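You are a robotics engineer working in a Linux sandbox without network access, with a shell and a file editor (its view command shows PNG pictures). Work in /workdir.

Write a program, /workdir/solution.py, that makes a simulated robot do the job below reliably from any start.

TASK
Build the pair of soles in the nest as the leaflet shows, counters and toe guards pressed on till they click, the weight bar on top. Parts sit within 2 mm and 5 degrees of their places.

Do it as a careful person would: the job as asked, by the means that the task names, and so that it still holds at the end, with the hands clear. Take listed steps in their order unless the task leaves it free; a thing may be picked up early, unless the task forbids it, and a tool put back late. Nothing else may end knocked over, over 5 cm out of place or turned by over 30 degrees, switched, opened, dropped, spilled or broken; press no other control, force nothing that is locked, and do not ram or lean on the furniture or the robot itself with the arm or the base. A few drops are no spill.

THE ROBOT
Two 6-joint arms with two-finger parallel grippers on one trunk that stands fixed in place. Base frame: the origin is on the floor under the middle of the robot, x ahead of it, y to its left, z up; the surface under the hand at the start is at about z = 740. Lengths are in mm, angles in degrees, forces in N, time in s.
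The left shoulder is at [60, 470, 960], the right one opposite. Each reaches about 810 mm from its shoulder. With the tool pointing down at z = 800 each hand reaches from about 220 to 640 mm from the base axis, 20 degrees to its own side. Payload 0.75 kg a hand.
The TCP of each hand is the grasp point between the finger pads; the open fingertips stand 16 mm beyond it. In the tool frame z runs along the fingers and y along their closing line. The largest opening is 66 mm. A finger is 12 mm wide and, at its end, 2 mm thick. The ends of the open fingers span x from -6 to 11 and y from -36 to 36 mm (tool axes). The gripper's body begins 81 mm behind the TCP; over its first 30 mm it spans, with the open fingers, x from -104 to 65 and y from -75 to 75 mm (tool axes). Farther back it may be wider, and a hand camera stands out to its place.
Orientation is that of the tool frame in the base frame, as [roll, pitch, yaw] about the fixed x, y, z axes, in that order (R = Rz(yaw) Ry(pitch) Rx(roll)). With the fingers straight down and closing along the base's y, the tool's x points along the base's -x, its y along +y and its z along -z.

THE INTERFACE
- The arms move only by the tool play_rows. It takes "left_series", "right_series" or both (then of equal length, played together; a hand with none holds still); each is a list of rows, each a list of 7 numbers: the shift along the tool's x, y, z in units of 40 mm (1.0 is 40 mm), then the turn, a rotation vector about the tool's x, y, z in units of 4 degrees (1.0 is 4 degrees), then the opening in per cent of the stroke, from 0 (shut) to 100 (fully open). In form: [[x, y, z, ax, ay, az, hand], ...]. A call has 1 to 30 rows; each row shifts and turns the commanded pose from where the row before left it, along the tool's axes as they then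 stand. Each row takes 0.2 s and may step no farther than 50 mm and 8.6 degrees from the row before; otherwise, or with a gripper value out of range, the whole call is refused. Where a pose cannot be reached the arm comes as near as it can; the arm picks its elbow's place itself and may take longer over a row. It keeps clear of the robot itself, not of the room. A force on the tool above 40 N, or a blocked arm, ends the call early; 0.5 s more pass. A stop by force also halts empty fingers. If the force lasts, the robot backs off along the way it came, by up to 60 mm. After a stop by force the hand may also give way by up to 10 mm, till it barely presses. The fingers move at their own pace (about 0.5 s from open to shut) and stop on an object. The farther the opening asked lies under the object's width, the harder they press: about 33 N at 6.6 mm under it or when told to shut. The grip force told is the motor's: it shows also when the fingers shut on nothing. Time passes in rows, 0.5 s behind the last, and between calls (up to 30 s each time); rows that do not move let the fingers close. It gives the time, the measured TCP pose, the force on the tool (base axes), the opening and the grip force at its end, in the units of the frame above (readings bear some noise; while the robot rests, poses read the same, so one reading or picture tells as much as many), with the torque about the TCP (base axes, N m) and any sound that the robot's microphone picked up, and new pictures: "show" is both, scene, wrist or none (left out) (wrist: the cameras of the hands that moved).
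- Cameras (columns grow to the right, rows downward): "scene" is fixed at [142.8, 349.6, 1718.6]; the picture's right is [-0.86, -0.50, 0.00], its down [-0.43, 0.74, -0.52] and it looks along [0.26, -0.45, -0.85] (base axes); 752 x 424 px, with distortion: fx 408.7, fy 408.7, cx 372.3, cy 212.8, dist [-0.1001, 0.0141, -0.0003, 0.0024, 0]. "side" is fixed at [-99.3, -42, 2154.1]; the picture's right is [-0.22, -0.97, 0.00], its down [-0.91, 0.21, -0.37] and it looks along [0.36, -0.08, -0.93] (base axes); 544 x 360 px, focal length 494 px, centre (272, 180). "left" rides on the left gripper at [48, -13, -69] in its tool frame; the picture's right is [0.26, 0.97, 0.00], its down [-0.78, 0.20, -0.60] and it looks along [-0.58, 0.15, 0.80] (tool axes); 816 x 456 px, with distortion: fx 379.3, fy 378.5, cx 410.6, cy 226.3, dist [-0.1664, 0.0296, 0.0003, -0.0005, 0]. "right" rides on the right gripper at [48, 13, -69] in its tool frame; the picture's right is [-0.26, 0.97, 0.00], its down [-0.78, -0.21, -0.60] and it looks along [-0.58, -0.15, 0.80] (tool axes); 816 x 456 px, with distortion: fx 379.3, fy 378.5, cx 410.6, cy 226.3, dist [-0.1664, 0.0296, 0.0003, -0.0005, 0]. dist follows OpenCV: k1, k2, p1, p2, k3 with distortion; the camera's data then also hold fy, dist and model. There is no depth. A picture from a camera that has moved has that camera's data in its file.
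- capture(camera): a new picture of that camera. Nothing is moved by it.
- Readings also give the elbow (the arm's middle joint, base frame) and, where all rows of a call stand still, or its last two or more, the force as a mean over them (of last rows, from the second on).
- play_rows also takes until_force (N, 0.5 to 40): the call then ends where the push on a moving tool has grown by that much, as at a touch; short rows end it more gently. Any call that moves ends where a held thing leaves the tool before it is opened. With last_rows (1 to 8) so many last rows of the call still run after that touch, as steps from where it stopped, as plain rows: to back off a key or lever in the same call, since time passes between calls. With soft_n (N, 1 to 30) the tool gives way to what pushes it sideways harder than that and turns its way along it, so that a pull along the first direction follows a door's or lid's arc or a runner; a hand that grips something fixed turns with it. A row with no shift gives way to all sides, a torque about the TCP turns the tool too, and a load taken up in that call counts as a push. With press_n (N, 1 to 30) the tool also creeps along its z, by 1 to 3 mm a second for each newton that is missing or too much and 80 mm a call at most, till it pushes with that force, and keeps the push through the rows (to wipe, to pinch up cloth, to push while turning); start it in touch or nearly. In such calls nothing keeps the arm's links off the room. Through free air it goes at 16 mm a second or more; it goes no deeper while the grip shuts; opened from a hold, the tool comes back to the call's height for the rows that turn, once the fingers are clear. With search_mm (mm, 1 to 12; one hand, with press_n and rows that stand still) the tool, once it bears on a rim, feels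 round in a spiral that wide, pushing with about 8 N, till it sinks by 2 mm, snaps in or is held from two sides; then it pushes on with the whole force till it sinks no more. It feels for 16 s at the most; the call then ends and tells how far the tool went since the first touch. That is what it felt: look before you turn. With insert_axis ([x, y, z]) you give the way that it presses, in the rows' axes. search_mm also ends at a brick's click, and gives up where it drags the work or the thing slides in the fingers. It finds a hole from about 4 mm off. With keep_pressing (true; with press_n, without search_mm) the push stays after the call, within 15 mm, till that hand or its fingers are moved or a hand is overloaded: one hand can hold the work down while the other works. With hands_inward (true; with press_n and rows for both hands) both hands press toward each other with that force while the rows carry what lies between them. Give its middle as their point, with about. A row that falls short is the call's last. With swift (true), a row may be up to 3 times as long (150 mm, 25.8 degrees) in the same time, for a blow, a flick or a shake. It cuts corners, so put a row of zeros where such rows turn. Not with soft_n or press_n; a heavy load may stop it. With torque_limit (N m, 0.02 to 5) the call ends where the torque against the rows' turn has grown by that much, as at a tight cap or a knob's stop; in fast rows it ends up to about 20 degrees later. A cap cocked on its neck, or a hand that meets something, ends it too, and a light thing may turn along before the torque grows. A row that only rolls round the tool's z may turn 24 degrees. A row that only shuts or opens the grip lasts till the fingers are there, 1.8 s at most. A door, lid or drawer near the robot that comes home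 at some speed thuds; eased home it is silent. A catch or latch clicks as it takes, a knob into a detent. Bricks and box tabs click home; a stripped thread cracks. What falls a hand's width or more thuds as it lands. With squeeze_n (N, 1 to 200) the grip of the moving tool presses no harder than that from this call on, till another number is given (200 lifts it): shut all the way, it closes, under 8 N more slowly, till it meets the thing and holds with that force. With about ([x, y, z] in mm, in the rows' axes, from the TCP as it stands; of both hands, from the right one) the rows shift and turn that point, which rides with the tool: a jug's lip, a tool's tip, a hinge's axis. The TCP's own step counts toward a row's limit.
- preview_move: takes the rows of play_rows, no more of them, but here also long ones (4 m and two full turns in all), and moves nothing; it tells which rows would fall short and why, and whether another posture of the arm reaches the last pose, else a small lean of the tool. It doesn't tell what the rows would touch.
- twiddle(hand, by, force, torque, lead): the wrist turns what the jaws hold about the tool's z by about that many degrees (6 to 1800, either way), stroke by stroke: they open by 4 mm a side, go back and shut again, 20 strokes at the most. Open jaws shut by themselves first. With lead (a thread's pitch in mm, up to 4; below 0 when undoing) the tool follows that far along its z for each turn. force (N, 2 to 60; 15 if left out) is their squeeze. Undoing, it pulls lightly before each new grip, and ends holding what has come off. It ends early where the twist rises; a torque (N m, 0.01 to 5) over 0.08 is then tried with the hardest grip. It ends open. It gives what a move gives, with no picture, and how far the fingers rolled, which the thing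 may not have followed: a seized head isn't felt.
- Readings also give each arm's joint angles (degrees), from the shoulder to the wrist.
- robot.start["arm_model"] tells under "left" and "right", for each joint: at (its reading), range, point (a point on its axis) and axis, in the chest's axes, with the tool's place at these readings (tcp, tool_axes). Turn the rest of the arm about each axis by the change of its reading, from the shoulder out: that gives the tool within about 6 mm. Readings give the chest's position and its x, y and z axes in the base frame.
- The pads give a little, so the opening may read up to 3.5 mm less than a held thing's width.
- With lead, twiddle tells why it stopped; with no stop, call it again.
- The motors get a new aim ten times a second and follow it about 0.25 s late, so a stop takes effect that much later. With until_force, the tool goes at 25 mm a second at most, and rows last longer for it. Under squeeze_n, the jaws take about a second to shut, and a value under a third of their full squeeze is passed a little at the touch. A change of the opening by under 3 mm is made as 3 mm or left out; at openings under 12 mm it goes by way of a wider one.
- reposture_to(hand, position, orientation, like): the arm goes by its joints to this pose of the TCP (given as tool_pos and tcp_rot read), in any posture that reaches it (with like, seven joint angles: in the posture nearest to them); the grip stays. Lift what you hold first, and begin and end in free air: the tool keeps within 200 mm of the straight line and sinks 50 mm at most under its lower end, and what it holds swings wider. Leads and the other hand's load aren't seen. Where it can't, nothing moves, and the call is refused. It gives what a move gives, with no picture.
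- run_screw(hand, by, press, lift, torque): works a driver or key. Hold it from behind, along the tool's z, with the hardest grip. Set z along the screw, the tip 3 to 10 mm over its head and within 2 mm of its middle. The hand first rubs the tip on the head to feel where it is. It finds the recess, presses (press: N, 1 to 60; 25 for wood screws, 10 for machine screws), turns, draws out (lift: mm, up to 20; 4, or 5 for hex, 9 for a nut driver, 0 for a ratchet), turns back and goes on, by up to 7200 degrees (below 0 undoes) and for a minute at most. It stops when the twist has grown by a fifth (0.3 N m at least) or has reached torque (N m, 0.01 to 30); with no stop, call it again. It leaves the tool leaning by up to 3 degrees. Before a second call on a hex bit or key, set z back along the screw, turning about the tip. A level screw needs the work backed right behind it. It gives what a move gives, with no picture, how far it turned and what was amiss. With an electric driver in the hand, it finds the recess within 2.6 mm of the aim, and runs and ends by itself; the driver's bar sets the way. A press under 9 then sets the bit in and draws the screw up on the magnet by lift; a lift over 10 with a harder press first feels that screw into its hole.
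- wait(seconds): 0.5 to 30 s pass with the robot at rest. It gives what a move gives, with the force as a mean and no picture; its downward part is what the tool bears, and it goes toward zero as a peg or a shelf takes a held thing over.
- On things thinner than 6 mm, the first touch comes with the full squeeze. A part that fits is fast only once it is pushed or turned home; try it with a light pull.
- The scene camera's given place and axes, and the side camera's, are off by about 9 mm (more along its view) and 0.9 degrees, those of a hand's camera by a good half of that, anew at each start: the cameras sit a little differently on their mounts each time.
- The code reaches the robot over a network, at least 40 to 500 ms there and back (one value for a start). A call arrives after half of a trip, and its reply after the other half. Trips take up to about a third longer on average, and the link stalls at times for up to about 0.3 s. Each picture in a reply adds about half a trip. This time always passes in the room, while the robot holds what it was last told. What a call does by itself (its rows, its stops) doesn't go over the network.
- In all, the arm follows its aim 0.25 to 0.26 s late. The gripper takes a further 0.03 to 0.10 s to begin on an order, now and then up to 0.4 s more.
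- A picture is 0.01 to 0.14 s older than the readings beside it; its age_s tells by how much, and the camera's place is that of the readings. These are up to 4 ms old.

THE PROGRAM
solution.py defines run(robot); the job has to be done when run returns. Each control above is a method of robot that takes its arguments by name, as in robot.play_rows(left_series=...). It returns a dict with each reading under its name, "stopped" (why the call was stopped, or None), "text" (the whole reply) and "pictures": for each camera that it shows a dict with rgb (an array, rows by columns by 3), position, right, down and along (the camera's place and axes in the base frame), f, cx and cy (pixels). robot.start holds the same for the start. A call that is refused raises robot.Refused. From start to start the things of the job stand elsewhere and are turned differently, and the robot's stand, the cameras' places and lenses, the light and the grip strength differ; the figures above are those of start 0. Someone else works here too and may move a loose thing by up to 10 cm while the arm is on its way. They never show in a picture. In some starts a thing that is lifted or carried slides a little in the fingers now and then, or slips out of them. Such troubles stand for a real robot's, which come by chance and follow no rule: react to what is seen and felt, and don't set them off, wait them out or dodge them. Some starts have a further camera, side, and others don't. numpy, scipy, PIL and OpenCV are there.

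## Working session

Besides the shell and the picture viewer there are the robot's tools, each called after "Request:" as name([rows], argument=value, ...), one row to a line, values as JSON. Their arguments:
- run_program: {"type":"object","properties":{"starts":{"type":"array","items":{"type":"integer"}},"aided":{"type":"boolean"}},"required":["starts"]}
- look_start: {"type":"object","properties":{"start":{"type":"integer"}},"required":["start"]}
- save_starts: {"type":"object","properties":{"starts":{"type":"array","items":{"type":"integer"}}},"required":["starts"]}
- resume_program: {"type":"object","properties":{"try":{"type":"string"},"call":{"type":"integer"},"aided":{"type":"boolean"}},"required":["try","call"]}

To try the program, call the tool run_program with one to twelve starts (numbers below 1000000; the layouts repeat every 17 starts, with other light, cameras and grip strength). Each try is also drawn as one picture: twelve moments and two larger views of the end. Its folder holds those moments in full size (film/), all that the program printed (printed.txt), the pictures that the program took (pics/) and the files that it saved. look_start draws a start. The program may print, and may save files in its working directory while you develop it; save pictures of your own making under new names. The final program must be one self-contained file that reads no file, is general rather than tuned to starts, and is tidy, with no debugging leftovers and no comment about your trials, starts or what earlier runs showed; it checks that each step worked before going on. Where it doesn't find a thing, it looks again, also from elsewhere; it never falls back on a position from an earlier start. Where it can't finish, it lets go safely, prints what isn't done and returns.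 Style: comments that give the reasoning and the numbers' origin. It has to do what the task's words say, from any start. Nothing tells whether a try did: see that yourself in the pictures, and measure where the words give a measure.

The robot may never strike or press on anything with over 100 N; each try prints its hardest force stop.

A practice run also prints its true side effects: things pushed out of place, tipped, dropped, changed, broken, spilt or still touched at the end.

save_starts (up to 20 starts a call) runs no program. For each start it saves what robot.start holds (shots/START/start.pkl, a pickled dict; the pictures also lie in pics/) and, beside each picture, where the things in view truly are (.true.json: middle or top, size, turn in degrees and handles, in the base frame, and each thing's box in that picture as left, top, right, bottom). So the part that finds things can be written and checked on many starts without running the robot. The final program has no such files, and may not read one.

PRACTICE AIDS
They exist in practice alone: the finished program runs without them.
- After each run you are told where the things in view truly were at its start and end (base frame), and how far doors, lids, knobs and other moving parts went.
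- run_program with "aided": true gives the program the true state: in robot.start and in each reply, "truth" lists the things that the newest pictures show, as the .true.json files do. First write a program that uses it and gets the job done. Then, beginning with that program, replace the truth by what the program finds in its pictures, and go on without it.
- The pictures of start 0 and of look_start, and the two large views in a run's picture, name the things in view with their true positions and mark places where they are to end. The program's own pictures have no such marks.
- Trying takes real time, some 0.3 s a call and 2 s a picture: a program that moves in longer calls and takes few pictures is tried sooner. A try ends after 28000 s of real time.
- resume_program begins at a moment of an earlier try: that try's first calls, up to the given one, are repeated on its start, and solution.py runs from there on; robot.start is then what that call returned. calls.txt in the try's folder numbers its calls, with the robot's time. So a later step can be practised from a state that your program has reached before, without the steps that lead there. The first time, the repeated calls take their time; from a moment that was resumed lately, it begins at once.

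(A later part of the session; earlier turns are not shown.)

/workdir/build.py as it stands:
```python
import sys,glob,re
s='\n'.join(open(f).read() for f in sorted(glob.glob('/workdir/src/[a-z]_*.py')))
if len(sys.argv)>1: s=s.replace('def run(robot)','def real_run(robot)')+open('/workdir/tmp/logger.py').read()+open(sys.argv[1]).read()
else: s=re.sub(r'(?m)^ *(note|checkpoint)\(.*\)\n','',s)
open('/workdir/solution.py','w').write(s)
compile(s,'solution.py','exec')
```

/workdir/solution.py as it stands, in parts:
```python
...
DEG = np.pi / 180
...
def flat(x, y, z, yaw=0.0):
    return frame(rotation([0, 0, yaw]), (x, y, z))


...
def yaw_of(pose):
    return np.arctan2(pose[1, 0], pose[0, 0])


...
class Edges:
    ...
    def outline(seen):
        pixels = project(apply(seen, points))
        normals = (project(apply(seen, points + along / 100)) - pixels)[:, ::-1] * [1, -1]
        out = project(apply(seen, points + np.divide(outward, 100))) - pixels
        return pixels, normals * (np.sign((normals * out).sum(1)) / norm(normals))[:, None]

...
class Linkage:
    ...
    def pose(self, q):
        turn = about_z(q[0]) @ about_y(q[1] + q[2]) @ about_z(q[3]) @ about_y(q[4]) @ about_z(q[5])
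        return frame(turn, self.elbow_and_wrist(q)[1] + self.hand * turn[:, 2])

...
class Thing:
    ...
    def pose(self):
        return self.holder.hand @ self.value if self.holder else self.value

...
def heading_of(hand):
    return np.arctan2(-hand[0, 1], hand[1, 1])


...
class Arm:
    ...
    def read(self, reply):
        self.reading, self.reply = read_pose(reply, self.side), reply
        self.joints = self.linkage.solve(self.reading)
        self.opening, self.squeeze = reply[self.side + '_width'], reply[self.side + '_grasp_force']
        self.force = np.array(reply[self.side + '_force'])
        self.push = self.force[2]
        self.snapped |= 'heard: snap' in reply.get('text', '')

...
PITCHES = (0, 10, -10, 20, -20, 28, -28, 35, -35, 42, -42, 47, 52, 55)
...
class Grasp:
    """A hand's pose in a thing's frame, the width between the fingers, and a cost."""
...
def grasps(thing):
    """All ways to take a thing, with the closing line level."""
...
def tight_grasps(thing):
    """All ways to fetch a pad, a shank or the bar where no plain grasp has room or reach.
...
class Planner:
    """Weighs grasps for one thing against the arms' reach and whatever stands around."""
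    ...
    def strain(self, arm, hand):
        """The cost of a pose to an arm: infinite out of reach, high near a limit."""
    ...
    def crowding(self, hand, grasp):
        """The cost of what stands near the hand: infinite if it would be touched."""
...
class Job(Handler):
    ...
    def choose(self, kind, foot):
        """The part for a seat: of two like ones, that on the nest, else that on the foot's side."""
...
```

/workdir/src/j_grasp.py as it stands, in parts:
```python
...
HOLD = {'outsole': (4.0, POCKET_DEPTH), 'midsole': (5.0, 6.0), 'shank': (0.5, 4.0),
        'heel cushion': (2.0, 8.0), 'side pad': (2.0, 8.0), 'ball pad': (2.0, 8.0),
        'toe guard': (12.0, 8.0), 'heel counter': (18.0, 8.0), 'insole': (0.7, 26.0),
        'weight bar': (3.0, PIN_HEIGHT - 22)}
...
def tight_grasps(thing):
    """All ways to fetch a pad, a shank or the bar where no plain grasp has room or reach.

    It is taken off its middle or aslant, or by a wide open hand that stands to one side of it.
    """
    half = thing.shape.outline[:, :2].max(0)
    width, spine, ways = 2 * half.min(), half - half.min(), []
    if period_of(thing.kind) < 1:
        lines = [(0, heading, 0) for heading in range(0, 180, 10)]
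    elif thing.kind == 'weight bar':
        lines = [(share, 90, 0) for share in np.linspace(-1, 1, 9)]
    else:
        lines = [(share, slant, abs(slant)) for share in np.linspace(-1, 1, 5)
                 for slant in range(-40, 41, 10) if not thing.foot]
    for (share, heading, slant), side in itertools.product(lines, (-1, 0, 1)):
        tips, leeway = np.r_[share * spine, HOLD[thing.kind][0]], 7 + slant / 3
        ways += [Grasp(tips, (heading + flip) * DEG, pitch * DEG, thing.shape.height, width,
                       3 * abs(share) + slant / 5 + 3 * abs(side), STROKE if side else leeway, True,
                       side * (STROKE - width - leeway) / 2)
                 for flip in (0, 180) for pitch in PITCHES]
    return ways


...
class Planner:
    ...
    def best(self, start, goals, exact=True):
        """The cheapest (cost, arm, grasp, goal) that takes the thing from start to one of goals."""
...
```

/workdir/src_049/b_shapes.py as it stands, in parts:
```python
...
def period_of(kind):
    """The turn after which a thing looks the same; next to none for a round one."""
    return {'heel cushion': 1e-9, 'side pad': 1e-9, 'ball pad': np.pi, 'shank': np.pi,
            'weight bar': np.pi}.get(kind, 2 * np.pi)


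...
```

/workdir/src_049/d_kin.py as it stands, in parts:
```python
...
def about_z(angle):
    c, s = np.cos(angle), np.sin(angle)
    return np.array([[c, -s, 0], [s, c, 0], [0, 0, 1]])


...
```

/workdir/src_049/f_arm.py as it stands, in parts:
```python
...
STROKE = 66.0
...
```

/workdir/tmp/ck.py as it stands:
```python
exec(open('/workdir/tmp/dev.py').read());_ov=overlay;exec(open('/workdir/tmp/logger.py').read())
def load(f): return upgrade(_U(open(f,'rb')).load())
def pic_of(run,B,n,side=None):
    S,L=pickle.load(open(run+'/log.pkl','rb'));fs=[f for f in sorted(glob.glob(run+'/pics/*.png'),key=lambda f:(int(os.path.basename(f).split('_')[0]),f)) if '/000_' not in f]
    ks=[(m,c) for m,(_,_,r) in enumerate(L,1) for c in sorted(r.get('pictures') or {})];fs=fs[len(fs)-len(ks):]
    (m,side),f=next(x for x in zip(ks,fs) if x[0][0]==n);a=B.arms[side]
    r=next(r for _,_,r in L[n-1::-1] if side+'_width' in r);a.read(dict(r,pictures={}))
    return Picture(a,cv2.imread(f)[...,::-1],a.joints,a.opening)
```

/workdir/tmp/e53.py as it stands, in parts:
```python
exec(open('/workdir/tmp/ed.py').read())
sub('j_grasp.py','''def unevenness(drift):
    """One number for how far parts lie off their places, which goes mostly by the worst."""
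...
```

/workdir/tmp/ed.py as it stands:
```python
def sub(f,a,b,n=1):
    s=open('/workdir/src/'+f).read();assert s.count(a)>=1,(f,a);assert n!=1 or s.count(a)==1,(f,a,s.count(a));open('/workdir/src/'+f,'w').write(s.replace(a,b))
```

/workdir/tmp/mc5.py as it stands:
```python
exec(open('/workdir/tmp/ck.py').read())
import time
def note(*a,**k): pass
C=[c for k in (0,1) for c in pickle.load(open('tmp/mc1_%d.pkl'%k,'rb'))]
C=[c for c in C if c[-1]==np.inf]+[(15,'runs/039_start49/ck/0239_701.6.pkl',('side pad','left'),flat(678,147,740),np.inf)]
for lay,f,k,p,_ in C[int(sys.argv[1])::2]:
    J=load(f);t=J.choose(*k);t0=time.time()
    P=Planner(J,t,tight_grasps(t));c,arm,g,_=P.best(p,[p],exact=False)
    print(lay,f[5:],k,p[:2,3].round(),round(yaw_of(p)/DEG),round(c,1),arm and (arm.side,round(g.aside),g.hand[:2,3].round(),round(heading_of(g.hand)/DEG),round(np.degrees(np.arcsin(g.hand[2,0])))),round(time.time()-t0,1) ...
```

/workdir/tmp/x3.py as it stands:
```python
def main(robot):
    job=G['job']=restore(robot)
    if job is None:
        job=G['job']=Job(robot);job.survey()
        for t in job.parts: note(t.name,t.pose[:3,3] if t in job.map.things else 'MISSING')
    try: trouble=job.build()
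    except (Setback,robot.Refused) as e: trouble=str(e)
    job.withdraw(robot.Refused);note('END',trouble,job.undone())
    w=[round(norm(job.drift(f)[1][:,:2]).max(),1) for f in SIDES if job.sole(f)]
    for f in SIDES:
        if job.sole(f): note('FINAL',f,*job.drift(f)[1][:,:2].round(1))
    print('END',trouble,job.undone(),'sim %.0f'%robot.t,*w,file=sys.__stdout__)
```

```bash
cd /workdir && ls tmp/x3.py && cp solution.py tmp/keep_final.py && cat tmp/dev.py | head -20 && ls runs/047_start81/ck 2>/dev/null | head -3; cat > tmp/r1.py <<'E'
exec(open('/workdir/tmp/ck.py').read())
import time
def note(*a,**k): pass
for f in sorted(glob.glob('runs/031_start30/ck/*.pkl')):
    J=load(f)
    if ('side pad','right') in J.built: break
print(f,list(J.built))
t=J.choose('ball pad','left');print(t.pose[:3,3],yaw_of(t.pose)/DEG,t.shape.outline[:,:2].max(0),t.shape.height)
p=flat(695,264,740,(158+90)*DEG)
for name,ways in (('plain',grasps(t)),('tight',tight_grasps(t))):
    P=Planner(J,t,ways);arm=J.arms['left']
    ok=[g for g in ways if P.strain(arm,p@g.hand)<np.inf]
    print(name,len(ways),len(ok),[(round(heading_of(p@g.hand)/DEG),round(np.degrees(np.arcsin(g.hand[2,0]))),P.crowding(p@g.hand,g)) for g in ok][:20])
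P=Planner(J,t)
for pitch in PITCHES:
    row=[]
    for h in range(-90,91,10):
        g=Grasp(np.r_[0,0,2.],h*DEG,pitch*DEG,8,30,0)
        hand=flat(695,264,740,0)@g.hand
        s=P.strain(J.arms['left'],hand)
        row.append('  . ' if s==np.inf else ('%3d%s'%(s,'x' if P.crowding(hand,g)==np.inf else ' ')))
    print('%4d'%pitch,''.join(row))
E
python build.py tmp/x3.py; python tmp/r1.py; cp tmp/solution_049.py solution.py
```

```text
tmp/x3.py
import sys,pickle,time,json,glob,types
for _f in sorted(glob.glob('/workdir/src/[a-'+globals().get('UPTO','z')+']_*.py')): exec(compile(open(_f).read(),_f,'exec'))
sys.path.insert(0,'/workdir/tmp');from tr import truth
from scipy.spatial.transform import Rotation as Rot
np.set_printoptions(precision=2,suppress=True,linewidth=200)
_,FX,_=pickle.load(open('/workdir/tmp/fing2.pkl','rb'))
def mont(ims,cols,fn='/workdir/tmp/a.png',sc=1):
    ims=[cv2.resize(np.clip(i,0,255).astype('u1'),None,fx=sc,fy=sc,interpolation=cv2.INTER_AREA if sc<1 else cv2.INTER_CUBIC) for i in ims]
    while len(ims)%cols: ims.append(ims[0]*0)
    cv2.imwrite(fn,np.vstack([np.hstack(ims[i:i+cols]) for i in range(0,len(ims),cols)])[...,::-1])
def overlay(W,pic,sc=1,text='',crop=None):
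    im=cv2.resize((np.sqrt(np.clip(pic.image,0,255)/255)*255).astype('u1'),None,fx=sc,fy=sc,interpolation=cv2.INTER_CUBIC);cam=W.camera(pic);scene=[(t,cam@W.seen(pic,t)) for t in W.things];lab=pic.draw(cam,scene)
    big=cv2.resize(lab//2,None,fx=sc,fy=sc,interpolation=cv2.INTER_NEAREST)
    for k,t in enumerate(W.things):
        e=pic.edges(cam,scene,lab,k,3);seen=W.seen(pic,t)
        for u,m in zip(project(apply(seen,e.points)),e.misses(seen)): cv2.circle(im,tuple(np.rint((u+.5)*sc-.5).astype(int)),1,(0,255,0) if abs(m)<1 else (255,0,0),-1)
        if len(e.points)<.5*e.expected or not e.expected:
            cs,_=cv2.findContours((big==k+1).astype('u1'),cv2.RETR_LIST,cv2.CHAIN_APPROX_NONE);cv2.drawContours(im,cs,-1,(255,0,255),1)
    if crop: im=im[crop[0]*sc:crop[1]*sc,crop[2]*sc:crop[3]*sc].copy()
    cv2.putText(im,text,(5,20),0,.6,(255,255,0),2)
runs/031_start30/ck/0263_632.8.pkl [('outsole', 'left'), ('outsole', 'right'), ('midsole', 'left'), ('midsole', 'right'), ('shank', 'left'), ('shank', 'right'), ('heel cushion', 'left'), ('heel cushion', 'right'), ('side pad', 'left'), ('side pad', 'right')]
[631.36 297.97 739.93] 59.07780690625976 [18.  10.5] 8.0
plain 168 6 [(-22, -28, inf), (-22, -35, inf), (-22, -42, inf), (158, 28, inf), (158, 35, inf), (158, 42, inf)]
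tight 3780 50 [(-152, 35, inf), (-152, 42, inf), (-152, 42, inf), (28, -47, inf), (28, -52, inf), (28, -55, inf), (28, -35, inf), (28, -42, inf), (28, -47, inf), (28, -52, inf), (28, -55, inf), (-152, 35, inf), (-152, 42, inf), (-152, 42, inf), (28, -47, inf), (28, -52, inf), (28, -55, inf), (28, -35, inf), (28, -42, inf), (28, -47, inf)]
   0   .   .   .   .   .   .   .   .   .   .   .   .   .   .   .   .   .   .   . 
  10   .   .   .   .   .   .   .   .   .   .   .   .   .   .   .   .   .   .   . 
 -10   .   .   .   .   .   .   .   .   .   .   .   .   .   .   .   .   .   .   . 
  20   .   .   .   .   .   .   .   .   .   .   .   .   .   .   .   .   .   .   . 
 -20   .   .   .   .   .   .   .   .   .   .   .   .   .   .   .   .   .   .   . 
  28   .   .   .   .  11x  5x  4x  4x  4x  4x 10x  .   .   .   .   .   .   .   . 
 -28   .   .   .   .   .   .   .   .   .   .   .   .   .   .   .   .   .   .   . 
  35   .   .   .  11   4x  3x  2x  2x  2x  3x  4x  5x  .   .   .   .   .   .   . 
 -35   .   .   .   .   .   .   .   .   .   .   .   .   .   .   .   .   .   .   . 
  42   .   .   .   5   3   2x  2x  3x  2x  2x  2x  4x  .   .   .   .   .   .   . 
 -42   .   .   .   .   .   .   .   .   .   .   .   .   .   .   .   .   .   .   . 
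  47   .   .   .   4   2   1   3   .   .   2x  2x  3x  .   .   .   .   .   .   . 
  52   .   .   .   4x  2x  1x  8x  .   .   2x  2x  3x  .   .   .   .   .   .   . 
  55   .   .   .   4x  2x  1x  2x  .   .   1x  2x  3x  .   .   .   .   .   .   . 
```

```bash
cd /workdir && cat tmp/ed.py; cat tmp/mc1.py; grep -n "def period_of" -A8 src/*.py; grep -n "RECESS = " -A6 src/*.py; grep -n "def touches" -A22 src/h_room.py; ls tmp/mc*; python - <<'E'
import pickle
for k in (0,1):
    import numpy as np
    C=pickle.load(open('/workdir/tmp/mc1_%d.pkl'%k,'rb')); print(len(C), sum(c[-1]==np.inf for c in C))
E
```

```text
def sub(f,a,b,n=1):
    s=open('/workdir/src/'+f).read();assert s.count(a)>=1,(f,a);assert n!=1 or s.count(a)==1,(f,a,s.count(a));open('/workdir/src/'+f,'w').write(s.replace(a,b))
exec(open('/workdir/tmp/ck.py').read())
def note(*a,**k): pass
def cases():
    seen={}
    for d in sorted(glob.glob('runs/03[1-9]_start*'),reverse=True):
        st=int(d.split('start')[1].split('_')[0])
        if st%17 in seen or not os.path.exists(d+'/out.txt') or 'END None' not in open(d+'/out.txt').read() or len(glob.glob(d+'/ck/*'))<38: continue
        seen[st%17]=d
    return seen
if __name__=='__main__':
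    part=int(sys.argv[1]);out=[]
    for lay,d in sorted(cases().items()):
        if lay%2!=part: continue
        done=set();rng=np.random.default_rng(lay)
        for f in sorted(glob.glob(d+'/ck/*.pkl')):
            J=load(f);k=next((k for k in ORDER if k not in J.built),None)
            if k is None or k in done: continue
            done.add(k)
            try: t=J.choose(*k)
            except Exception as e: continue
            P=Planner(J,t);p0=t.pose;occ=grown(P.heights,4)>TABLE
            for n in range(10):
                for _ in range(50):
                    a,r=rng.uniform(0,2*np.pi),rng.uniform(40,100)
                    p=flat(p0[0,3]+r*np.cos(a),p0[1,3]+r*np.sin(a),TABLE,yaw_of(p0)+rng.uniform(-.3,.3))
                    fp=footprint(t,p)
                    if not at_cells(occ,fp).any() and not J.leaflet.touches(fp+[0,0,5],8) and fp[:,0].min()>205 and fp[:,0].max()<790: break
                else: continue
                c=P.best(p,[p],exact=False)[0]
                out.append((lay,f,k,p,c))
                if c==np.inf: print(lay,k,p[:2,3],round(yaw_of(p)/DEG),'far',min(norm(a.linkage.shoulder[:2]-p[:2,3]) for a in J.arms.values()).round(),'leaf',apply(inverse(J.leaflet.pose),p[:3,3])[:2],flush=True)
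    pickle.dump(out,open('tmp/mc1_%d.pkl'%part,'wb'))
src/b_shapes.py:24:def period_of(kind):
src/b_shapes.py-25-    """The turn after which a thing looks the same; next to none for a round one."""
src/b_shapes.py-26-    return {'heel cushion': 1e-9, 'side pad': 1e-9, 'ball pad': np.pi, 'shank': np.pi,
src/b_shapes.py-27-            'weight bar': np.pi}.get(kind, 2 * np.pi)
src/b_shapes.py-28-
src/b_shapes.py-29-
src/b_shapes.py-30-def place_on_midsole(kind, foot):
src/b_shapes.py-31-    """Where a part of a sole belongs, in the midsole's frame."""
src/b_shapes.py-32-    if kind in RECESS:
src/b_shapes.py:17:RECESS = {'heel cushion': (-68.3, 0.7), 'shank': (-13.4, -3.5),
src/b_shapes.py-18-          'ball pad': (50.5, 16.3), 'side pad': (41.4, -15.6)}
src/b_shapes.py-19-# Walls: x of their origin on the sole, their ends along the spline, their heights end to end.
src/b_shapes.py-20-WALLS = {'heel counter': (-70, (-5.01, 3.77), (15.1, 23.9, 30.25, 34.05, 32.0, 24.85, 15.2)),
src/b_shapes.py-21-         'toe guard': (80, (12.29, 19.25), (13.0, 17.2, 19.8, 21.1, 20.2, 17.05, 13.1))}
src/b_shapes.py-22-
src/b_shapes.py-23-
89:    def touches(self, points, margin):
90-        x, y, z = apply(inverse(self.pose), points).T
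91-        return bool(((abs(y) < self.HALF + margin) & (z < self.HEIGHT + margin)
92-                     & (x > self.LEAN * z - margin) & (x < self.LEAN * self.HEIGHT + 40)).any())
tmp/mc1.py
tmp/mc1_0.pkl
tmp/mc1_0.txt
tmp/mc1_1.pkl
tmp/mc1_1.txt
tmp/mc2.py
tmp/mc2_0.txt
tmp/mc2_1.txt
tmp/mc3.py
tmp/mc3_0.txt
tmp/mc3_1.txt
tmp/mc4.py
tmp/mc4_0.txt
tmp/mc4_1.txt
tmp/mc5.py
tmp/mc5_0.txt
tmp/mc5_1.txt
1693 29
1502 17
```

```bash
cd /workdir && python - <<'E'
exec(open('/workdir/tmp/ed.py').read())
sub('j_grasp.py', '''    half = thing.shape.outline[:, :2].max(0)
    width, spine, ways = 2 * half.min(), half - half.min(), []
    if period_of(thing.kind) < 1:
        lines = [(0, heading, 0) for heading in range(0, 180, 10)]
    elif thing.kind == 'weight bar':
        lines = [(share, 90, 0) for share in np.linspace(-1, 1, 9)]
    else:
        lines = [(share, slant, abs(slant)) for share in np.linspace(-1, 1, 5)
                 for slant in range(-40, 41, 10) if not thing.foot]
    for (share, heading, slant), side in itertools.product(lines, (-1, 0, 1)):
        tips, leeway = np.r_[share * spine, HOLD[thing.kind][0]], 7 + slant / 3
        ways += [Grasp(tips, (heading + flip) * DEG, pitch * DEG, thing.shape.height, width,
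                       3 * abs(share) + slant / 5 + 3 * abs(side), STROKE if side else leeway, True,
                       side * (STROKE - width - leeway) / 2)
                 for flip in (0, 180) for pitch in PITCHES]
''', '''    half = thing.shape.outline[:, :2].max(0)
    across, spine, lines, ways = 2 * half.min(), half - half.min(), [], []
    if thing.kind == 'weight bar':
        lines += [(share, 90, across, 0) for share in np.linspace(-1, 1, 9)]
    if thing.kind in ('shank', 'ball pad'):  # taken aslant, it turns square in the fingers
        lines += [(share, slant, across, abs(slant)) for share in np.linspace(-1, 1, 5)
                  for slant in range(-40, 41, 10)]
    if thing.kind in ('heel cushion', 'side pad', 'ball pad'):  # a curved rim holds any way round
        lines += [(0, heading, np.ptp(thing.shape.outline @ about_z(heading * DEG)[:, 1]), 0)
                  for heading in range(0, 180, 10)]
    for (share, heading, width, slant), side in itertools.product(lines, (-1, 0, 1)):
        tips, leeway = np.r_[share * spine, HOLD[thing.kind][0]], 7 + slant / 3
        cost = 3 * abs(share) + slant / 5 + 3 * abs(side) + (width - across) / 3
        ways += [Grasp(tips, (heading + flip) * DEG, pitch * DEG, thing.shape.height, width, cost,
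                       STROKE if side else leeway, True, side * (STROKE - width - leeway) / 2)
                 for flip in (0, 180) for pitch in PITCHES]
''')
E
cat >> tmp/r1.py <<'E'
P=Planner(J,t,tight_grasps(t));t0=time.time();c,arm,g,_=P.best(p,[p],exact=False)
print(c,arm.side,g.width,g.opening,g.aside,heading_of(p@g.hand)/DEG,np.degrees(np.arcsin(g.hand[2,0])),time.time()-t0)
E
python tmp/r1.py | tail -1; cat tmp/mc5_0.txt tmp/mc5_1.txt | grep inf; echo ----; (python tmp/mc5.py 0 > tmp/mc6_0.txt & python tmp/mc5.py 1 > tmp/mc6_1.txt; wait); cat tmp/mc6_0.txt tmp/mc6_1.txt
```

```text
20.058729272208677 left 34.53602253180389 41.53602253180389 0.0 -42.00000000000002 -47.0 0.7223484516143799
4 039_start55/ck/0053_194.7.pkl ('outsole', 'right') [ 343. -248.] 9 inf None 0.0
10 036_start44/ck/0162_411.8.pkl ('shank', 'left') [686. 107.] 149 inf None 0.8
10 036_start44/ck/0162_411.8.pkl ('shank', 'left') [675.  89.] 164 inf None 0.8
12 036_start46/ck/0131_353.1.pkl ('shank', 'left') [703. 289.] 27 inf None 1.4
5 039_start56/ck/0285_745.6.pkl ('ball pad', 'left') [732. 160.] 144 inf None 0.6
7 039_start58/ck/0648_1386.8.pkl ('weight bar', None) [617. -34.] 1 inf None 0.1
9 039_start60/ck/0214_520.0.pkl ('heel cushion', 'left') [744. 168.] -13 inf None 0.2
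11 031_start28/ck/0208_535.0.pkl ('heel cushion', 'left') [739. 189.] 14 inf None 0.3
11 031_start28/ck/0296_755.8.pkl ('ball pad', 'right') [ 712. -304.] -4 inf None 2.0
8 039_start59/ck/0233_594.9.pkl ('heel cushion', 'right') [ 705. -309.] 12 inf None 0.6
8 039_start59/ck/0246_632.8.pkl ('side pad', 'left') [673. 195.] 8 inf None 0.6
10 036_start44/ck/0162_411.8.pkl ('shank', 'left') [686.  86.] 173 inf None 0.6
10 036_start44/ck/0162_411.8.pkl ('shank', 'left') [716. 108.] 149 inf None 0.6
1 036_start35/ck/0276_661.7.pkl ('ball pad', 'right') [ 696. -382.] 120 inf None 1.4
9 039_start60/ck/0214_520.0.pkl ('heel cushion', 'left') [757. 196.] 0 inf None 0.2
11 031_start28/ck/0296_755.8.pkl ('ball pad', 'right') [ 721. -318.] -2 inf None 1.9
----
0 039_start51/ck/0555_1215.6.pkl ('weight bar', None) [ 598. -163.] 3 22.2 ('right', 18, array([ -18., -113.]), 90, -10) 0.3
4 039_start55/ck/0053_194.7.pkl ('outsole', 'right') [ 343. -248.] 9 inf None 0.0
4 039_start55/ck/0525_1151.5.pkl ('weight bar', None) [560.  -8.] -1 23.7 ('right', 18, array([ -18., -118.]), 90, -35) 0.3
6 039_start57/ck/0486_1194.8.pkl ('weight bar', None) [537.  38.] -7 16.5 ('left', -18, array([-18., 117.]), -90, -28) 0.4
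8 039_start59/ck/0246_632.8.pkl ('side pad', 'left') [699. 228.] -3 25.4 ('left', -19, array([-7., 19.]), 180, 28) 0.4
10 036_start44/ck/0162_411.8.pkl ('shank', 'left') [686. 107.] 149 inf None 0.7
10 036_start44/ck/0162_411.8.pkl ('shank', 'left') [692. 127.] 174 45.5 ('left', 0, array([25., -4.]), -30, 35) 0.7
10 036_start44/ck/0162_411.8.pkl ('shank', 'left') [675.  89.] 164 inf None 0.7
12 036_start46/ck/0131_353.1.pkl ('shank', 'left') [703. 289.] 27 inf None 1.2
12 036_start46/ck/0485_1055.8.pkl ('weight bar', None) [583.  31.] 9 16.4 ('left', -18, array([-18., 118.]), -90, -35) 0.2
12 036_start46/ck/0485_1055.8.pkl ('weight bar', None) [610.  43.] 6 25.0 ('left', -18, array([-18., 118.]), -90, -35) 0.2
12 036_start46/ck/0485_1055.8.pkl ('weight bar', None) [571. -30.] 16 17.4 ('left', 0, array([  0., 118.]), -90, -35) 0.2
16 039_start50/ck/0186_458.7.pkl ('shank', 'right') [ 720. -268.] 86 28.3 ('right', 16, array([ 7., 15.]), -40, -42) 0.6
16 039_start50/ck/0574_1237.0.pkl ('weight bar', None) [574. -11.] 4 22.5 ('left', -18, array([-18., 119.]), -90, -42) 0.2
16 039_start50/ck/0574_1237.0.pkl ('weight bar', None) [568.  30.] -11 19.7 ('right', 0, array([  -0., -119.]), 90, -42) 0.2
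5 039_start56/ck/0285_745.6.pkl ('ball pad', 'left') [732. 160.] 144 inf None 0.7
7 039_start58/ck/0234_596.1.pkl ('side pad', 'left') [216. 508.] -12 14.0 ('left', -19, array([ 12., -16.]), 20, 20) 0.3
7 039_start58/ck/0648_1386.8.pkl ('weight bar', None) [617. -34.] 1 57.8 ('right', 18, array([ -18., -117.]), 90, -28) 0.1
7 039_start58/ck/0648_1386.8.pkl ('weight bar', None) [608. -29.] 7 33.1 ('left', -18, array([-18., 119.]), -90, -42) 0.1
9 039_start60/ck/0214_520.0.pkl ('heel cushion', 'left') [744. 168.] -13 inf None 0.2
11 031_start28/ck/0208_535.0.pkl ('heel cushion', 'left') [739. 189.] 14 inf None 0.2
11 031_start28/ck/0296_755.8.pkl ('ball pad', 'right') [ 712. -304.] -4 30.3 ('right', 0, array([-3., -5.]), 60, -47) 2.1
11 031_start28/ck/0296_755.8.pkl ('ball pad', 'right') [ 707. -321.] 5 24.4 ('right', 0, array([-3., -4.]), 50, -47) 2.3
15 039_start49/ck/0239_701.6.pkl ('side pad', 'left') [678. 147.] 0 39.5 ('left', 0, array([-3.,  4.]), -50, -42) 0.3
2 039_start53/ck/0210_516.7.pkl ('heel cushion', 'right') [ 632. -346.] -7 8.0 ('right', -15, array([ -5., -14.]), -10, -28) 0.9
4 039_start55/ck/0263_630.3.pkl ('side pad', 'right') [ 481. -268.] 14 6.1 ('right', 19, array([-14., -13.]), 140, 0) 1.6
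6 039_start57/ck/0229_620.2.pkl ('side pad', 'left') [655. 233.] 11 18.7 ('left', 0, array([-1.,  5.]), -80, -42) 0.6
8 039_start59/ck/0233_594.9.pkl ('heel cushion', 'right') [ 705. -309.] 12 inf None 0.5
8 039_start59/ck/0246_632.8.pkl ('side pad', 'left') [673. 195.] 8 inf None 0.5
10 036_start44/ck/0162_411.8.pkl ('shank', 'left') [686.  86.] 173 inf None 0.6
10 036_start44/ck/0162_411.8.pkl ('shank', 'left') [716. 108.] 149 inf None 0.5
10 036_start44/ck/0286_696.7.pkl ('ball pad', 'left') [586. 177.] 124 18.3 ('left', 0, array([-4.,  0.]), 180, -10) 2.9
12 036_start46/ck/0485_1055.8.pkl ('weight bar', None) [587. -12.] 13 19.8 ('left', -18, array([-18., 118.]), -90, -35) 0.2
12 036_start46/ck/0485_1055.8.pkl ('weight bar', None) [590.  21.] 9 19.2 ('left', -18, array([-18., 118.]), -90, -35) 0.2
12 036_start46/ck/0485_1055.8.pkl ('weight bar', None) [545. -15.] 9 14.3 ('left', 0, array([  0., 118.]), -90, -35) 0.3
14 036_start48/ck/0557_1241.5.pkl ('weight bar', None) [ 450. -104.] 0 9.4 ('right', 0, array([-0., 51.]), -90, 20) 0.8
16 039_start50/ck/0574_1237.0.pkl ('weight bar', None) [566.  44.] -5 22.1 ('left', -18, array([-18., 117.]), -90, -28) 0.3
16 039_start50/ck/0574_1237.0.pkl ('weight bar', None) [571. 114.] -12 22.1 ('left', -18, array([-18., 115.]), -90, -20) 0.3
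1 036_start35/ck/0276_661.7.pkl ('ball pad', 'right') [ 696. -382.] 120 28.3 ('right', -13, array([ 8., 13.]), 120, 28) 1.7
5 039_start56/ck/0285_745.6.pkl ('ball pad', 'left') [712. 150.] 143 30.1 ('left', -19, array([13., 19.]), 180, -47) 0.8
7 039_start58/ck/0648_1386.8.pkl ('weight bar', None) [579. -64.] 1 19.7 ('right', 18, array([ -18., -118.]), 90, -35) 0.2
7 039_start58/ck/0648_1386.8.pkl ('weight bar', None) [586.   7.] -2 28.1 ('right', 18, array([ -18., -119.]), 90, -42) 0.2
7 039_start58/ck/0648_1386.8.pkl ('weight bar', None) [570. -86.] 10 24.1 ('right', 18, array([ -18., -115.]), 90, -20) 0.2
9 039_start60/ck/0214_520.0.pkl ('heel cushion', 'left') [757. 196.] 0 inf None 0.2
11 031_start28/ck/0296_755.8.pkl ('ball pad', 'right') [ 725. -330.] 4 29.3 ('right', 14, array([-14.,   5.]), 50, -47) 2.0
11 031_start28/ck/0296_755.8.pkl ('ball pad', 'right') [ 721. -318.] -2 32.4 ('right', 13, array([-14.,   2.]), 60, -47) 2.0
13 031_start30/ck/0486_1070.1.pkl ('weight bar', None) [544. -59.] 5 14.9 ('right', 18, array([ -18., -115.]), 90, -20) 0.4
```

```bash
cd /workdir && cat tmp/x14.py; echo ------; cat tmp/x15.py; echo -----; cat tmp/x3.py; echo ----; cat tmp/logger.py; cat src/i_bench.py
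```

```text
def main(robot):
    job=G['job']=restore(robot)
    plain=tight_grasps
    def attempt(t,keep):
        globals()['tight_grasps']=lambda th:[g for g in plain(th) if keep(g)]
        try:
            job.free_hand();job.fetch(t);p=t.pose
            note('entered',t.name,p[:3,3],yaw_of(p)/DEG)
            job.hunt(t,p[:3,3]);note('FOUND',t.name,t in job.map.things and (t.pose[:3,3],yaw_of(t.pose)/DEG))
        except Setback as e: note('SETBACK',e)
        globals()['tight_grasps']=plain
    S=job.choose('shank','left');H=job.choose('heel cushion','left');B=job.choose('ball pad','left');Y=job.choose('side pad','left')
    slant=lambda g:abs(wrap(heading_of(g.hand),np.pi))/DEG
    attempt(S,lambda g:g.aside and slant(g)>35 and g.cost>13)
    attempt(B,lambda g:g.aside and slant(g)>25 and g.cost>11)
    attempt(H,lambda g:g.aside and abs(g.hand[2,0])>.55)
    attempt(Y,lambda g:g.aside)
    # lay the side pad tight beside the leaflet, then fetch it
    for target in [flat(678,147,TABLE),flat(675,155,TABLE),flat(670,165,TABLE)]:
        P=Planner(job,Y,[g for g in plain(Y) if not g.aside]);c,arm,g,_=P.best(Y.pose,[target],exact=False)
        note('lay',target[:2,3],c)
        if arm is not None:
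            try:
                job.take(Y,arm,g);job.raise_held(Y);job.set_down(Y,target);job.hunt(Y,target[:3,3])
                note('laid',Y.pose[:3,3],Planner(job,Y).best(Y.pose,[Y.pose],exact=False)[0])
                attempt(Y,lambda g:True)
            except Setback as e: note('SETBACK',e)
            break
    job.withdraw(robot.Refused)
------
def main(robot):
    job=G['job']=restore(robot)
    bar=job.choose('weight bar',None)
    P=Planner(job,bar,[g for g in tight_grasps(bar) if not g.aside and abs(g.hand[1,3])>108])
    c,arm,g,_=P.best(bar.pose,[bar.pose],exact=False)
    note('push in',c,arm.side,g.hand[:3,3])
    job.take(bar,arm,g)
    h=arm.hand
    arm.play(arm.line([shift(y=38,z=1)@h,shift(x=-24,y=38,z=1)@h],10))
    job.let_go(bar,TABLE);job.park(arm)
    job.hunt(bar,bar.pose[:3,3]);note('bar at',bar.pose[:3,3],yaw_of(bar.pose)/DEG,(bar.pose-job.nest.pose)[:2,3])
    trouble=job.fill('weight bar',None)
    job.withdraw(robot.Refused);note('END',trouble,job.undone())
    print('END',trouble,job.undone(),'sim %.0f'%robot.t,file=sys.__stdout__)
-----
def main(robot):
    job=G['job']=restore(robot)
    if job is None:
        job=G['job']=Job(robot);job.survey()
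        for t in job.parts: note(t.name,t.pose[:3,3] if t in job.map.things else 'MISSING')
    try: trouble=job.build()
    except (Setback,robot.Refused) as e: trouble=str(e)
    job.withdraw(robot.Refused);note('END',trouble,job.undone())
    w=[round(norm(job.drift(f)[1][:,:2]).max(),1) for f in SIDES if job.sole(f)]
    for f in SIDES:
        if job.sole(f): note('FINAL',f,*job.drift(f)[1][:,:2].round(1))
    print('END',trouble,job.undone(),'sim %.0f'%robot.t,*w,file=sys.__stdout__)
----

import sys,pickle,time,os,traceback,glob,types,io,json
np.set_printoptions(precision=2,suppress=True,linewidth=250)
cv2.setNumThreads(1)
G={}
class Logged:
    def __init__(s,robot):
        s.r=robot;s.start=robot.start;s.Refused=robot.Refused;s.log=[];s.n=0;s.t=robot.start['time_s']
    def __getattr__(s,name):
        if name.startswith('__') or name=='r': raise AttributeError(name)
        def f(**kw):
            d=getattr(s.r,name)(**kw);s.n+=1;s.t=d.get('time_s',s.t)
            s.log.append((name,kw,{k:(v if k!='pictures' else {c:s.n for c in v}) for k,v in d.items()}))
            for l in d.get('text','').split('\n'):
                if 'sound' in l.lower() or 'heard' in l.lower(): print('   ##',l)
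            if d.get('stopped'): print('   ## stopped',d['stopped'])
            return d
        return f
def overlay(W,pic,sc=1,text='',crop=None):
    im=cv2.resize((np.sqrt(np.clip(pic.image,0,255)/255)*255).astype('u1'),None,fx=sc,fy=sc,interpolation=cv2.INTER_CUBIC);cam=W.camera(pic);scene=[(t,cam@W.seen(pic,t)) for t in W.things];lab=pic.draw(cam,scene)
    big=cv2.resize(lab//2,None,fx=sc,fy=sc,interpolation=cv2.INTER_NEAREST)
    for k,t in enumerate(W.things):
        e=pic.edges(cam,scene,lab,k,3);seen=W.seen(pic,t)
        for u,m in zip(project(apply(seen,e.points)),e.misses(seen)): cv2.circle(im,tuple(np.rint((u+.5)*sc-.5).astype(int)),1,(0,255,0) if abs(m)<1 else (255,0,0),-1)
        if len(e.points)<.5*e.expected or not e.expected:
            cs,_=cv2.findContours((big==k+1).astype('u1'),cv2.RETR_LIST,cv2.CHAIN_APPROX_NONE);cv2.drawContours(im,cs,-1,(255,0,255),1)
    cv2.putText(im,text,(5,20),0,.6,(255,255,0),2)
    return im
def note(*a,picture=None):
    R=G['R'];print('%4d %5.0f'%(R.n,R.t),*[round(float(x),2) if isinstance(x,(float,np.floating)) else x for x in a])
    if picture is not None:
        os.makedirs('o',exist_ok=True);cv2.imwrite('o/%04d.jpg'%R.n,overlay(G['job'].map,picture,1,'%d %s'%(R.n,a[0]))[...,::-1],[1,93])
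class _P(pickle.Pickler):
    def persistent_id(s,o):
        if isinstance(o,Logged): return ('robot',)
        if isinstance(o,type) and globals().get(o.__name__) is o: return ('class',o.__name__)
        if isinstance(o,Shape): return next((('shape',k) for k,v in {**SHAPES,**FALLEN}.items() if v is o),None)
        if isinstance(o,dict) and 'rgb' in o: return ('none',)
class _U(pickle.Unpickler):
    def persistent_load(s,p):
        return {'robot':lambda:G.get('R'),'class':lambda:globals()[p[1]],'shape':lambda:{**SHAPES,**FALLEN}[p[1]],'none':lambda:None}[p[0]]()
def checkpoint(job):
    R=G['R'];os.makedirs('ck',exist_ok=True)
    with open('ck/%04d_%.1f.pkl'%(R.n,R.t),'wb') as f: _P(f).dump(job)
def upgrade(job):
    for a in job.arms.values(): a.__dict__.setdefault('barred',[]);a.__dict__.setdefault('wind',np.zeros(6))
    for t in job.parts+[job.nest]: t.__dict__.setdefault('tried',[]);t.__dict__.setdefault('clicked',False);t.__dict__.setdefault('tamped',False);t.__dict__.setdefault('roll',0);t.grasp and t.grasp.__dict__.setdefault('release',t.grasp.hand)
    for a in job.arms.values(): a.force=np.array(a.reply.get(a.side+'_force',[0,0,0]))
    return job
def restore(R):
    if R.start['time_s']==0: return None
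    st=os.getcwd().split('_start')[1].split('_')[0]
    fs=sorted(glob.glob('/workdir/runs/*_start%s*/ck/*_%.1f.pkl'%(st,R.start['time_s'])))
    print('restoring',fs,os.getcwd())
    R.n=int(os.path.basename(fs[-1]).split('_')[0]);job=_U(open(fs[-1],'rb')).load()
    for a in job.arms.values(): a.reply=dict(a.reply,pictures={})
    upgrade(job)
    return job
def run(robot):
    R=G['R']=Logged(robot);sys.stdout=open('out.txt','w',buffering=1);t0=time.process_time()
    try: main(R)
    except Exception: traceback.print_exc(file=sys.stdout);sys.stdout=sys.__stdout__;print(traceback.format_exc()[-600:])
    finally:
        print('cpu',time.process_time()-t0,'sim',R.t)
        pickle.dump(({k:v for k,v in robot.start.items() if k!='pictures'},R.log),open('log.pkl','wb'));sys.stdout=sys.__stdout__

# ---------------------------------------------------------------- looking and moving about

# The parts in the leaflet's order, each with the foot that it goes on.
ORDER = [(kind, foot) for kind in ('outsole', 'midsole', 'shank', 'heel cushion', 'side pad',
                                   'ball pad', 'toe guard', 'heel counter', 'insole')
         for foot in SIDES] + [('weight bar', None)]
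# Places (x, y, heading, pitch) from which the left camera covers its half of the table.
SURVEY = ((260, 340, -20, -15), (260, 180, -20, -15), (260, 60, -20, -15), (290, -20, -20, 0),
          (400, 40, -25, 5), (400, 100, 0, -15), (470, 220, -40, -15), (470, 340, -15, -15),
          (470, 380, 40, -15), (470, 460, 40, -15), (470, 500, 0, -15), (300, 500, 0, -15))
SURVEY_HEIGHT = 940.0
TRAVEL = POCKET_FLOOR + PIN_HEIGHT + 22  # what is carried stays this high, over the nest's pins
ON_TABLE = spread((20, 20, 0.15), (0.05, 0.05, 20))
ANYHOW = spread((20, 20, 8), (10, 10, 20))


class Bench:
    """The two arms and what is known of the table."""

    def __init__(self, robot):
        self.arms = {side: Arm(robot, side) for side in SIDES}
        self.map = Map({side: arm.calibration for side, arm in self.arms.items()})
        self.nest, self.leaflet = Thing('nest'), None
        self.parts = [Thing(f'{foot} {kind}' if f'{foot} {kind}' in SHAPES else kind)
                      for kind, foot in ORDER]
        self.built = {}  # (kind, foot): the part that sits there
        self.bare = np.zeros(CELLS.shape[:2], bool)  # where the table itself was seen
        self.working = None  # the arm that is not parked

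    def others(self, *things):
        return [other for other in self.map.things if other not in things and not other.holder]

    def missing(self):
        return [part for part in self.parts if part not in self.map.things]

    # ---- moving

    def clear_of_leaflet(self, arm, hand, margin=12):
        """Whether the hand at a pose, with what it holds, stays off the board."""
        points = [BODY, finger_points(arm.opening)[::7]]
        points += [apply(thing.value, thing.shape.outline) for thing in self.map.things
                   if thing.holder is arm]
        return not (self.leaflet and self.leaflet.touches(apply(hand, np.vstack(points)), margin))

    def route(self, arm, goal):
        """Corners of a way up, across and to above the goal, round the leaflet if need be."""
        start = arm.calibration.hand(arm.aim)
        if norm(goal[:2, 3] - start[:2, 3]) < 8 and norm(to_twist(inverse(start) @ goal)[3:]) < 0.2:
            return [goal]
        load = np.vstack([TIP, *(apply(thing.value, thing.shape.outline)
                                 for thing in self.map.things if thing.holder is arm)])

        def aloft(hand, inward=0, higher=0):
            rise = max(0, TRAVEL - apply(hand, load)[:, 2].min()) + higher
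            return shift(*-inward * about_z(arm.bearing(hand))[:2, 0], rise) @ hand

        def ways_across():
            for inward in (0, 50, 100, 150, 200):
                yield [aloft(start, inward), aloft(goal, inward)]
            # A hand that leans far can't keep its lean on every way; then the joints go straight.
            for higher, inward in itertools.product((20, 60, 120), (0, 80)):
                ends = [arm.solve(aloft(hand, inward, higher), 0.0) for hand in (start, goal)]
                if all(end is not None for end in ends):
                    steps = np.linspace(*ends, int(abs(ends[1] - ends[0]).max() / (5 * DEG)) + 2)
                    hands = [arm.calibration.hand(joints) for joints in steps]
                    swept = np.vstack([apply(hand, np.vstack([load, BODY])) for hand in hands])
                    if swept[:, 2].min() > TRAVEL:
                        yield hands

        for across in ways_across():
            corners = [start, aloft(start), *across, aloft(goal), goal]
            legs = [(a, b) for a, b in zip(corners, corners[1:]) if not np.allclose(a, b)]
            # The way's own ends are given, so they may lie nearer to a limit than the rest.
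            poses = [pose for a, b in legs for pose in arm.between(a, b, 25)
                     if min(norm((pose - end)[:2, 3]) for end in (start, goal)) > 1]
            joints = [arm.solve(pose, 1.5 * DEG) for pose in poses]
            if (all(q is not None for q in joints)
                    and all(abs(p - q).max() < 25 * DEG for p, q in zip(joints, joints[1:]))
                    and all(self.clear_of_leaflet(arm, pose, 8) for pose in poses)):
                return [b for _, b in legs]
        raise Setback('no free way there')

    def park(self, arm):
        """Takes the open hand out to its own side, where it is in nobody's way."""
        arm.move(*self.route(arm, hand_pose((330, 520 * SIDES[arm.side], 1000))), grip=STROKE)
        self.working = None

    def go(self, arm, goal, **options):
        """Brings an arm down on a pose, with the other one out of the way."""
        if self.working not in (None, arm):
            self.park(self.working)
        self.working = arm
        arm.land(*self.route(arm, raised(goal, 20))[:-1], goal, **options)

    def viewpoints(self, arm, point, distance):
        """Hand poses, handiest first, that show the point just over the fingertips."""
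        target = arm.mount[:3, 3] * [1, 0, 1] + distance * about_y(-20 * DEG)[:, 2]
        bearing = arm.bearing(shift(*point))
        views = []
        for turn, pitch in itertools.product(range(-135, 136, 15), (-15, 0, 12, 24)):
            hand = hand_pose(point, bearing + turn * DEG, pitch * DEG) @ shift(*-target)
            joints = arm.solve(raised(hand, 20))
            if (joints is not None and arm.solve(hand) is not None and hand[2, 3] > TRAVEL
                    and self.clear_of_leaflet(arm, hand, 20)):
                views.append((norm(joints - arm.joints) + abs(pitch) / 25, len(views), hand))
        return [hand for *_, hand in sorted(views)]

    def views(self, point, distance, count, arms=None, apart=40 * DEG):
        """Up to count (arm, pose) pairs that show a point from different sides."""
        arms = arms or sorted(self.arms.values(), key=lambda arm: norm(
            arm.linkage.shoulder[:2] - point[:2]) - 80 * (arm is self.working))
        chosen = []
        for arm in arms:
            for hand in self.viewpoints(arm, point, distance):
                if len(chosen) < count and all(
                        abs(wrap(heading_of(hand) - heading_of(h))) > apart for _, h in chosen):
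                    chosen.append((arm, hand))
        return chosen

    def pictures_from(self, views):
        pictures = []
        for arm, hand in views:
            self.go(arm, hand, grip=STROKE, show=True)
            pictures.append(Picture(arm, *arm.snapshot()))
        return pictures

    def survey_views(self, arm, turn=0):
        """The (arm, pose) pairs that cover its half of the table, turned by some degrees."""
        y = SIDES[arm.side]
        hands = [hand_pose((x, out * y, SURVEY_HEIGHT), (heading + turn) * y * DEG, pitch * DEG)
                 for x, out, heading, pitch in SURVEY]
        return [(arm, hand) for hand in hands if arm.solve(raised(hand, 20), 4 * DEG) is not None
                and self.clear_of_leaflet(arm, hand)]

    # ---- finding

    def lay(self, thing, pose):
        """Enters a thing: flat on the table or the nest, unless it may lie on something else."""
        under = at_cells(heights(self.others(thing)), footprint(thing, pose))
        if thing is self.nest:
            self.map.put(thing, flat(*pose[:2, 3], POCKET_FLOOR, yaw_of(pose)), ON_TABLE)
        elif thing.roll:
            self.map.put(thing, pose, ANYHOW)
        elif (np.mean(abs(under - PLATE) < 1) > 0.6 and under.max() < PLATE + 1
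              and abs(pose[2, 3] - PLATE) < 5):
            self.map.put(thing, flat(*pose[:2, 3], PLATE, yaw_of(pose)), ON_TABLE)
        elif (thing.kind in ('shank', 'insole') or under.max() > TABLE + 1  # these two have rests
              or abs(pose[2, 3] - TABLE) > 9 or tilt_of(pose) > 12 * DEG):
            self.map.put(thing, pose, ANYHOW)
        else:
            self.map.put(thing, flat(*pose[:2, 3], TABLE, yaw_of(pose)), ON_TABLE)

    def find(self, things, pictures, above=0.0):
        """Searches the pictures for those things that are not on the map, and enters them."""
        for picture in pictures if self.leaflet else ():
            self.leaflet.blot_out(picture, self.map.camera(picture))
        for look in ('plate', 'tan', 'white', 'teal', 'steel', 'black', 'blue', 'orange', 'red',
                     'yellow'):  # things that may hide others come first
            missing = [t for t in things if t.shape.look == look and t not in self.map.things]
            views = list(zip(pictures, self.map.cameras(pictures)))
            # Only a wall that was seen before and then lost may have fallen over.
            forms = {(t.name, roll) for t in missing
                     for roll in (0, *ROLLS * (t.kind in WALLS and t in self.map.slots))}
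            groups = [(name, roll, group) for name, roll in sorted(forms)
                      for group in sightings(views, Thing(name, roll), above, self.others())]
            groups.sort(key=lambda entry: -sum(s.worth for s in entry[2]))
            for name, roll, group in groups:
                thing = next((t for t in missing if t.name == name), None)
                if thing and sum(s.worth for s in group) > 0.45 and self.is_new(thing, group[0]):
                    thing.lie(roll)
                    self.enter(thing, group)
                    missing.remove(thing)
            if groups:
                for _ in range(5):
                    self.map.step(pictures)

    def is_new(self, thing, sighting):
        """Whether a sighting is not the leaflet, another thing's side, or a known like one."""
        picture, edges = next(iter(sighting.edges.items()))
        camera = self.map.camera(picture)
        if self.leaflet and self.leaflet.touches(
                np.linspace(sighting.pose[:3, 3], camera[:3, 3], 60), 5):
            return False
        underside = footprint(thing, sighting.pose)
        if thing.kind == 'shank' and np.mean(
                at_cells(heights(self.others()), underside) > underside[:, 2] + 4) > 0.15:
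            return False
        labels = picture.draw(camera, [(other, other.pose) for other in self.map.things
                                       if other.shape.look == thing.shape.look])
        taken = cv2.dilate(labels * (labels != FINGER), np.ones((9, 9)))
        return np.mean(at_pixels(taken, edges.pixels) > 0) < 0.45

    def enter(self, thing, group):
        """Puts a thing on the map, and hands the edges that were found over to their pictures."""
        self.lay(thing, group[0].pose)
        for sighting in group:
            # A part that looks the same when turned may have been fitted the other way round.
            turn = yaw_of(sighting.pose) - yaw_of(thing.pose)
            for picture, edges in sighting.edges.items():
                edges.points = edges.points @ about_z(turn - wrap(turn, period_of(thing.kind))).T
                picture.found[thing] = edges

    def mark_bare_table(self, picture):
        """Marks where plain grey shows; nothing unknown stands there."""
        camera = self.map.camera(picture)
        points = apply(inverse(camera), lift(CELLS.reshape(-1, 2), TABLE))
        pixels = project(points)
        grey = picture.image[..., 1] / picture.table_grey()
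        plain = (norm(chroma_of(picture.image)) < 0.09) & (grey > 0.6) & (picture.fingers == 0)
        self.bare |= (in_view(pixels) & at_pixels(plain, pixels)
                      & (norm(points) < 2 * (camera[2, 3] - TABLE))).reshape(self.bare.shape)

    def survey(self):
        """Calibrates the cameras and arms, and finds the nest, the leaflet and the parts."""
        for arm in self.arms.values():
            self.park(arm)
        pictures = []
        for turn in (0, 25, -25):
            for arm in self.arms.values():
                shots = []
                for _, hand in self.survey_views(arm, turn):
                    self.go(arm, hand, grip=STROKE, show=True)
                    shots.append(arm.snapshot())
                images = [rgb for rgb, _, _ in shots]
                arm.balance = white_balance(images)
                arm.mount = find_mount(arm.side, arm.opening, images)
                pictures += [Picture(arm, *shot) for shot in shots]
            self.find([self.nest], pictures)
            if self.nest in self.map.things:
                break
        else:
            raise Setback('the nest is nowhere to be seen')
        self.leaflet = Leaflet(pictures, self.map.cameras(pictures), self.nest.pose)
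        # More views of the nest, from several sides, tell the joints' errors apart.
        for arm in sorted(self.arms.values(), key=lambda arm: arm is not self.working):
            for view in self.views(self.nest.pose[:3, 3], 270, 3, [arm]):
                pictures += self.pictures_from([view])
                for reach in (36, 24, 16, 10, 6):
                    self.map.match(pictures[-1], reach)
                    self.map.step(pictures)
        self.map.fit(pictures, (5, 3))
        self.find(self.parts, pictures)
        self.map.fit(pictures, (6, 3))
        self.leaflet = Leaflet(pictures, self.map.cameras(pictures), self.nest.pose)
        self.map.commit()
        for picture in pictures:
            self.mark_bare_table(picture)

    def absorb(self, pictures, reach=12, wanted=()):
        """Refines the map with new pictures, and searches them for the wanted things.

        A thing that a picture doesn't bear out may have been nudged; if that doesn't explain it,
        it is left out of that picture.
        """
        for thing in self.map.things:
            self.map.loosen(thing, spread((0.05, 0.05, 0.01), (0, 0, 0.03)))
        doubted = set()
        while True:
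            self.map.fit(pictures, (reach, reach * 2 // 3, 5, 3))
            amiss = [(picture, thing) for picture in pictures for thing in self.map.things
                     if thing not in picture.ignored
                     and 0 <= self.borne_out([picture], thing) < 0.35]
            if not amiss:
                break
            self.map.revert(pictures)
            for picture, thing in amiss:
                if thing in doubted or thing is self.nest:
                    picture.ignored.add(thing)
            for thing in {thing for _, thing in amiss} - doubted - {self.nest}:
                self.map.loosen(thing, spread((1.5, 1.5, 0), (0, 0, 1)))
                doubted.add(thing)
        for above in (0, 22):  # on the table, or as high as the soles in the nest
            if any(thing not in self.map.things for thing in wanted):
                self.find(wanted, pictures, above)
                self.map.fit(pictures, (5, 3))
        self.map.commit()
        for picture in pictures:
            self.mark_bare_table(picture)

    def borne_out(self, pictures, thing):
        """The share of a thing's edges that the pictures confirm; -1 if too little of it shows."""
        hits, expected = self.map.support(pictures, thing)
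        if expected < 12:
            return -1
        return 0 if all(thing in picture.ignored for picture in pictures) else hits / expected

    def hunt(self, thing, near=None):
        """Looks for a thing where it was last, on the large things, and all over the table."""
        self.map.forget(thing)
        places = [] if near is None else [(near, 200, 3), (near, 320, 4)]
        places += [(base.pose[:3, 3], 230, 2) for base in self.others()
                   if base.shape.radius > 90 and thing.kind == 'shank']
        rounds = [lambda at=at, rest=rest: self.views(np.r_[at[:2], TABLE + 10], *rest)
                  for at, *rest in places]
        rounds += [lambda arm=arm, turn=turn: self.survey_views(arm, turn)
                   for turn in (20, -20) for arm in self.arms.values()]
        for views in rounds:
            pictures = self.pictures_from(views())
            if pictures:
                self.absorb(pictures, wanted=self.missing())
            note('  hunt', thing.name, len(pictures), thing in self.map.things and thing.pose[:3, 3], thing.roll, picture=pictures[0] if pictures else None)
            if thing in self.map.things:
                return
```

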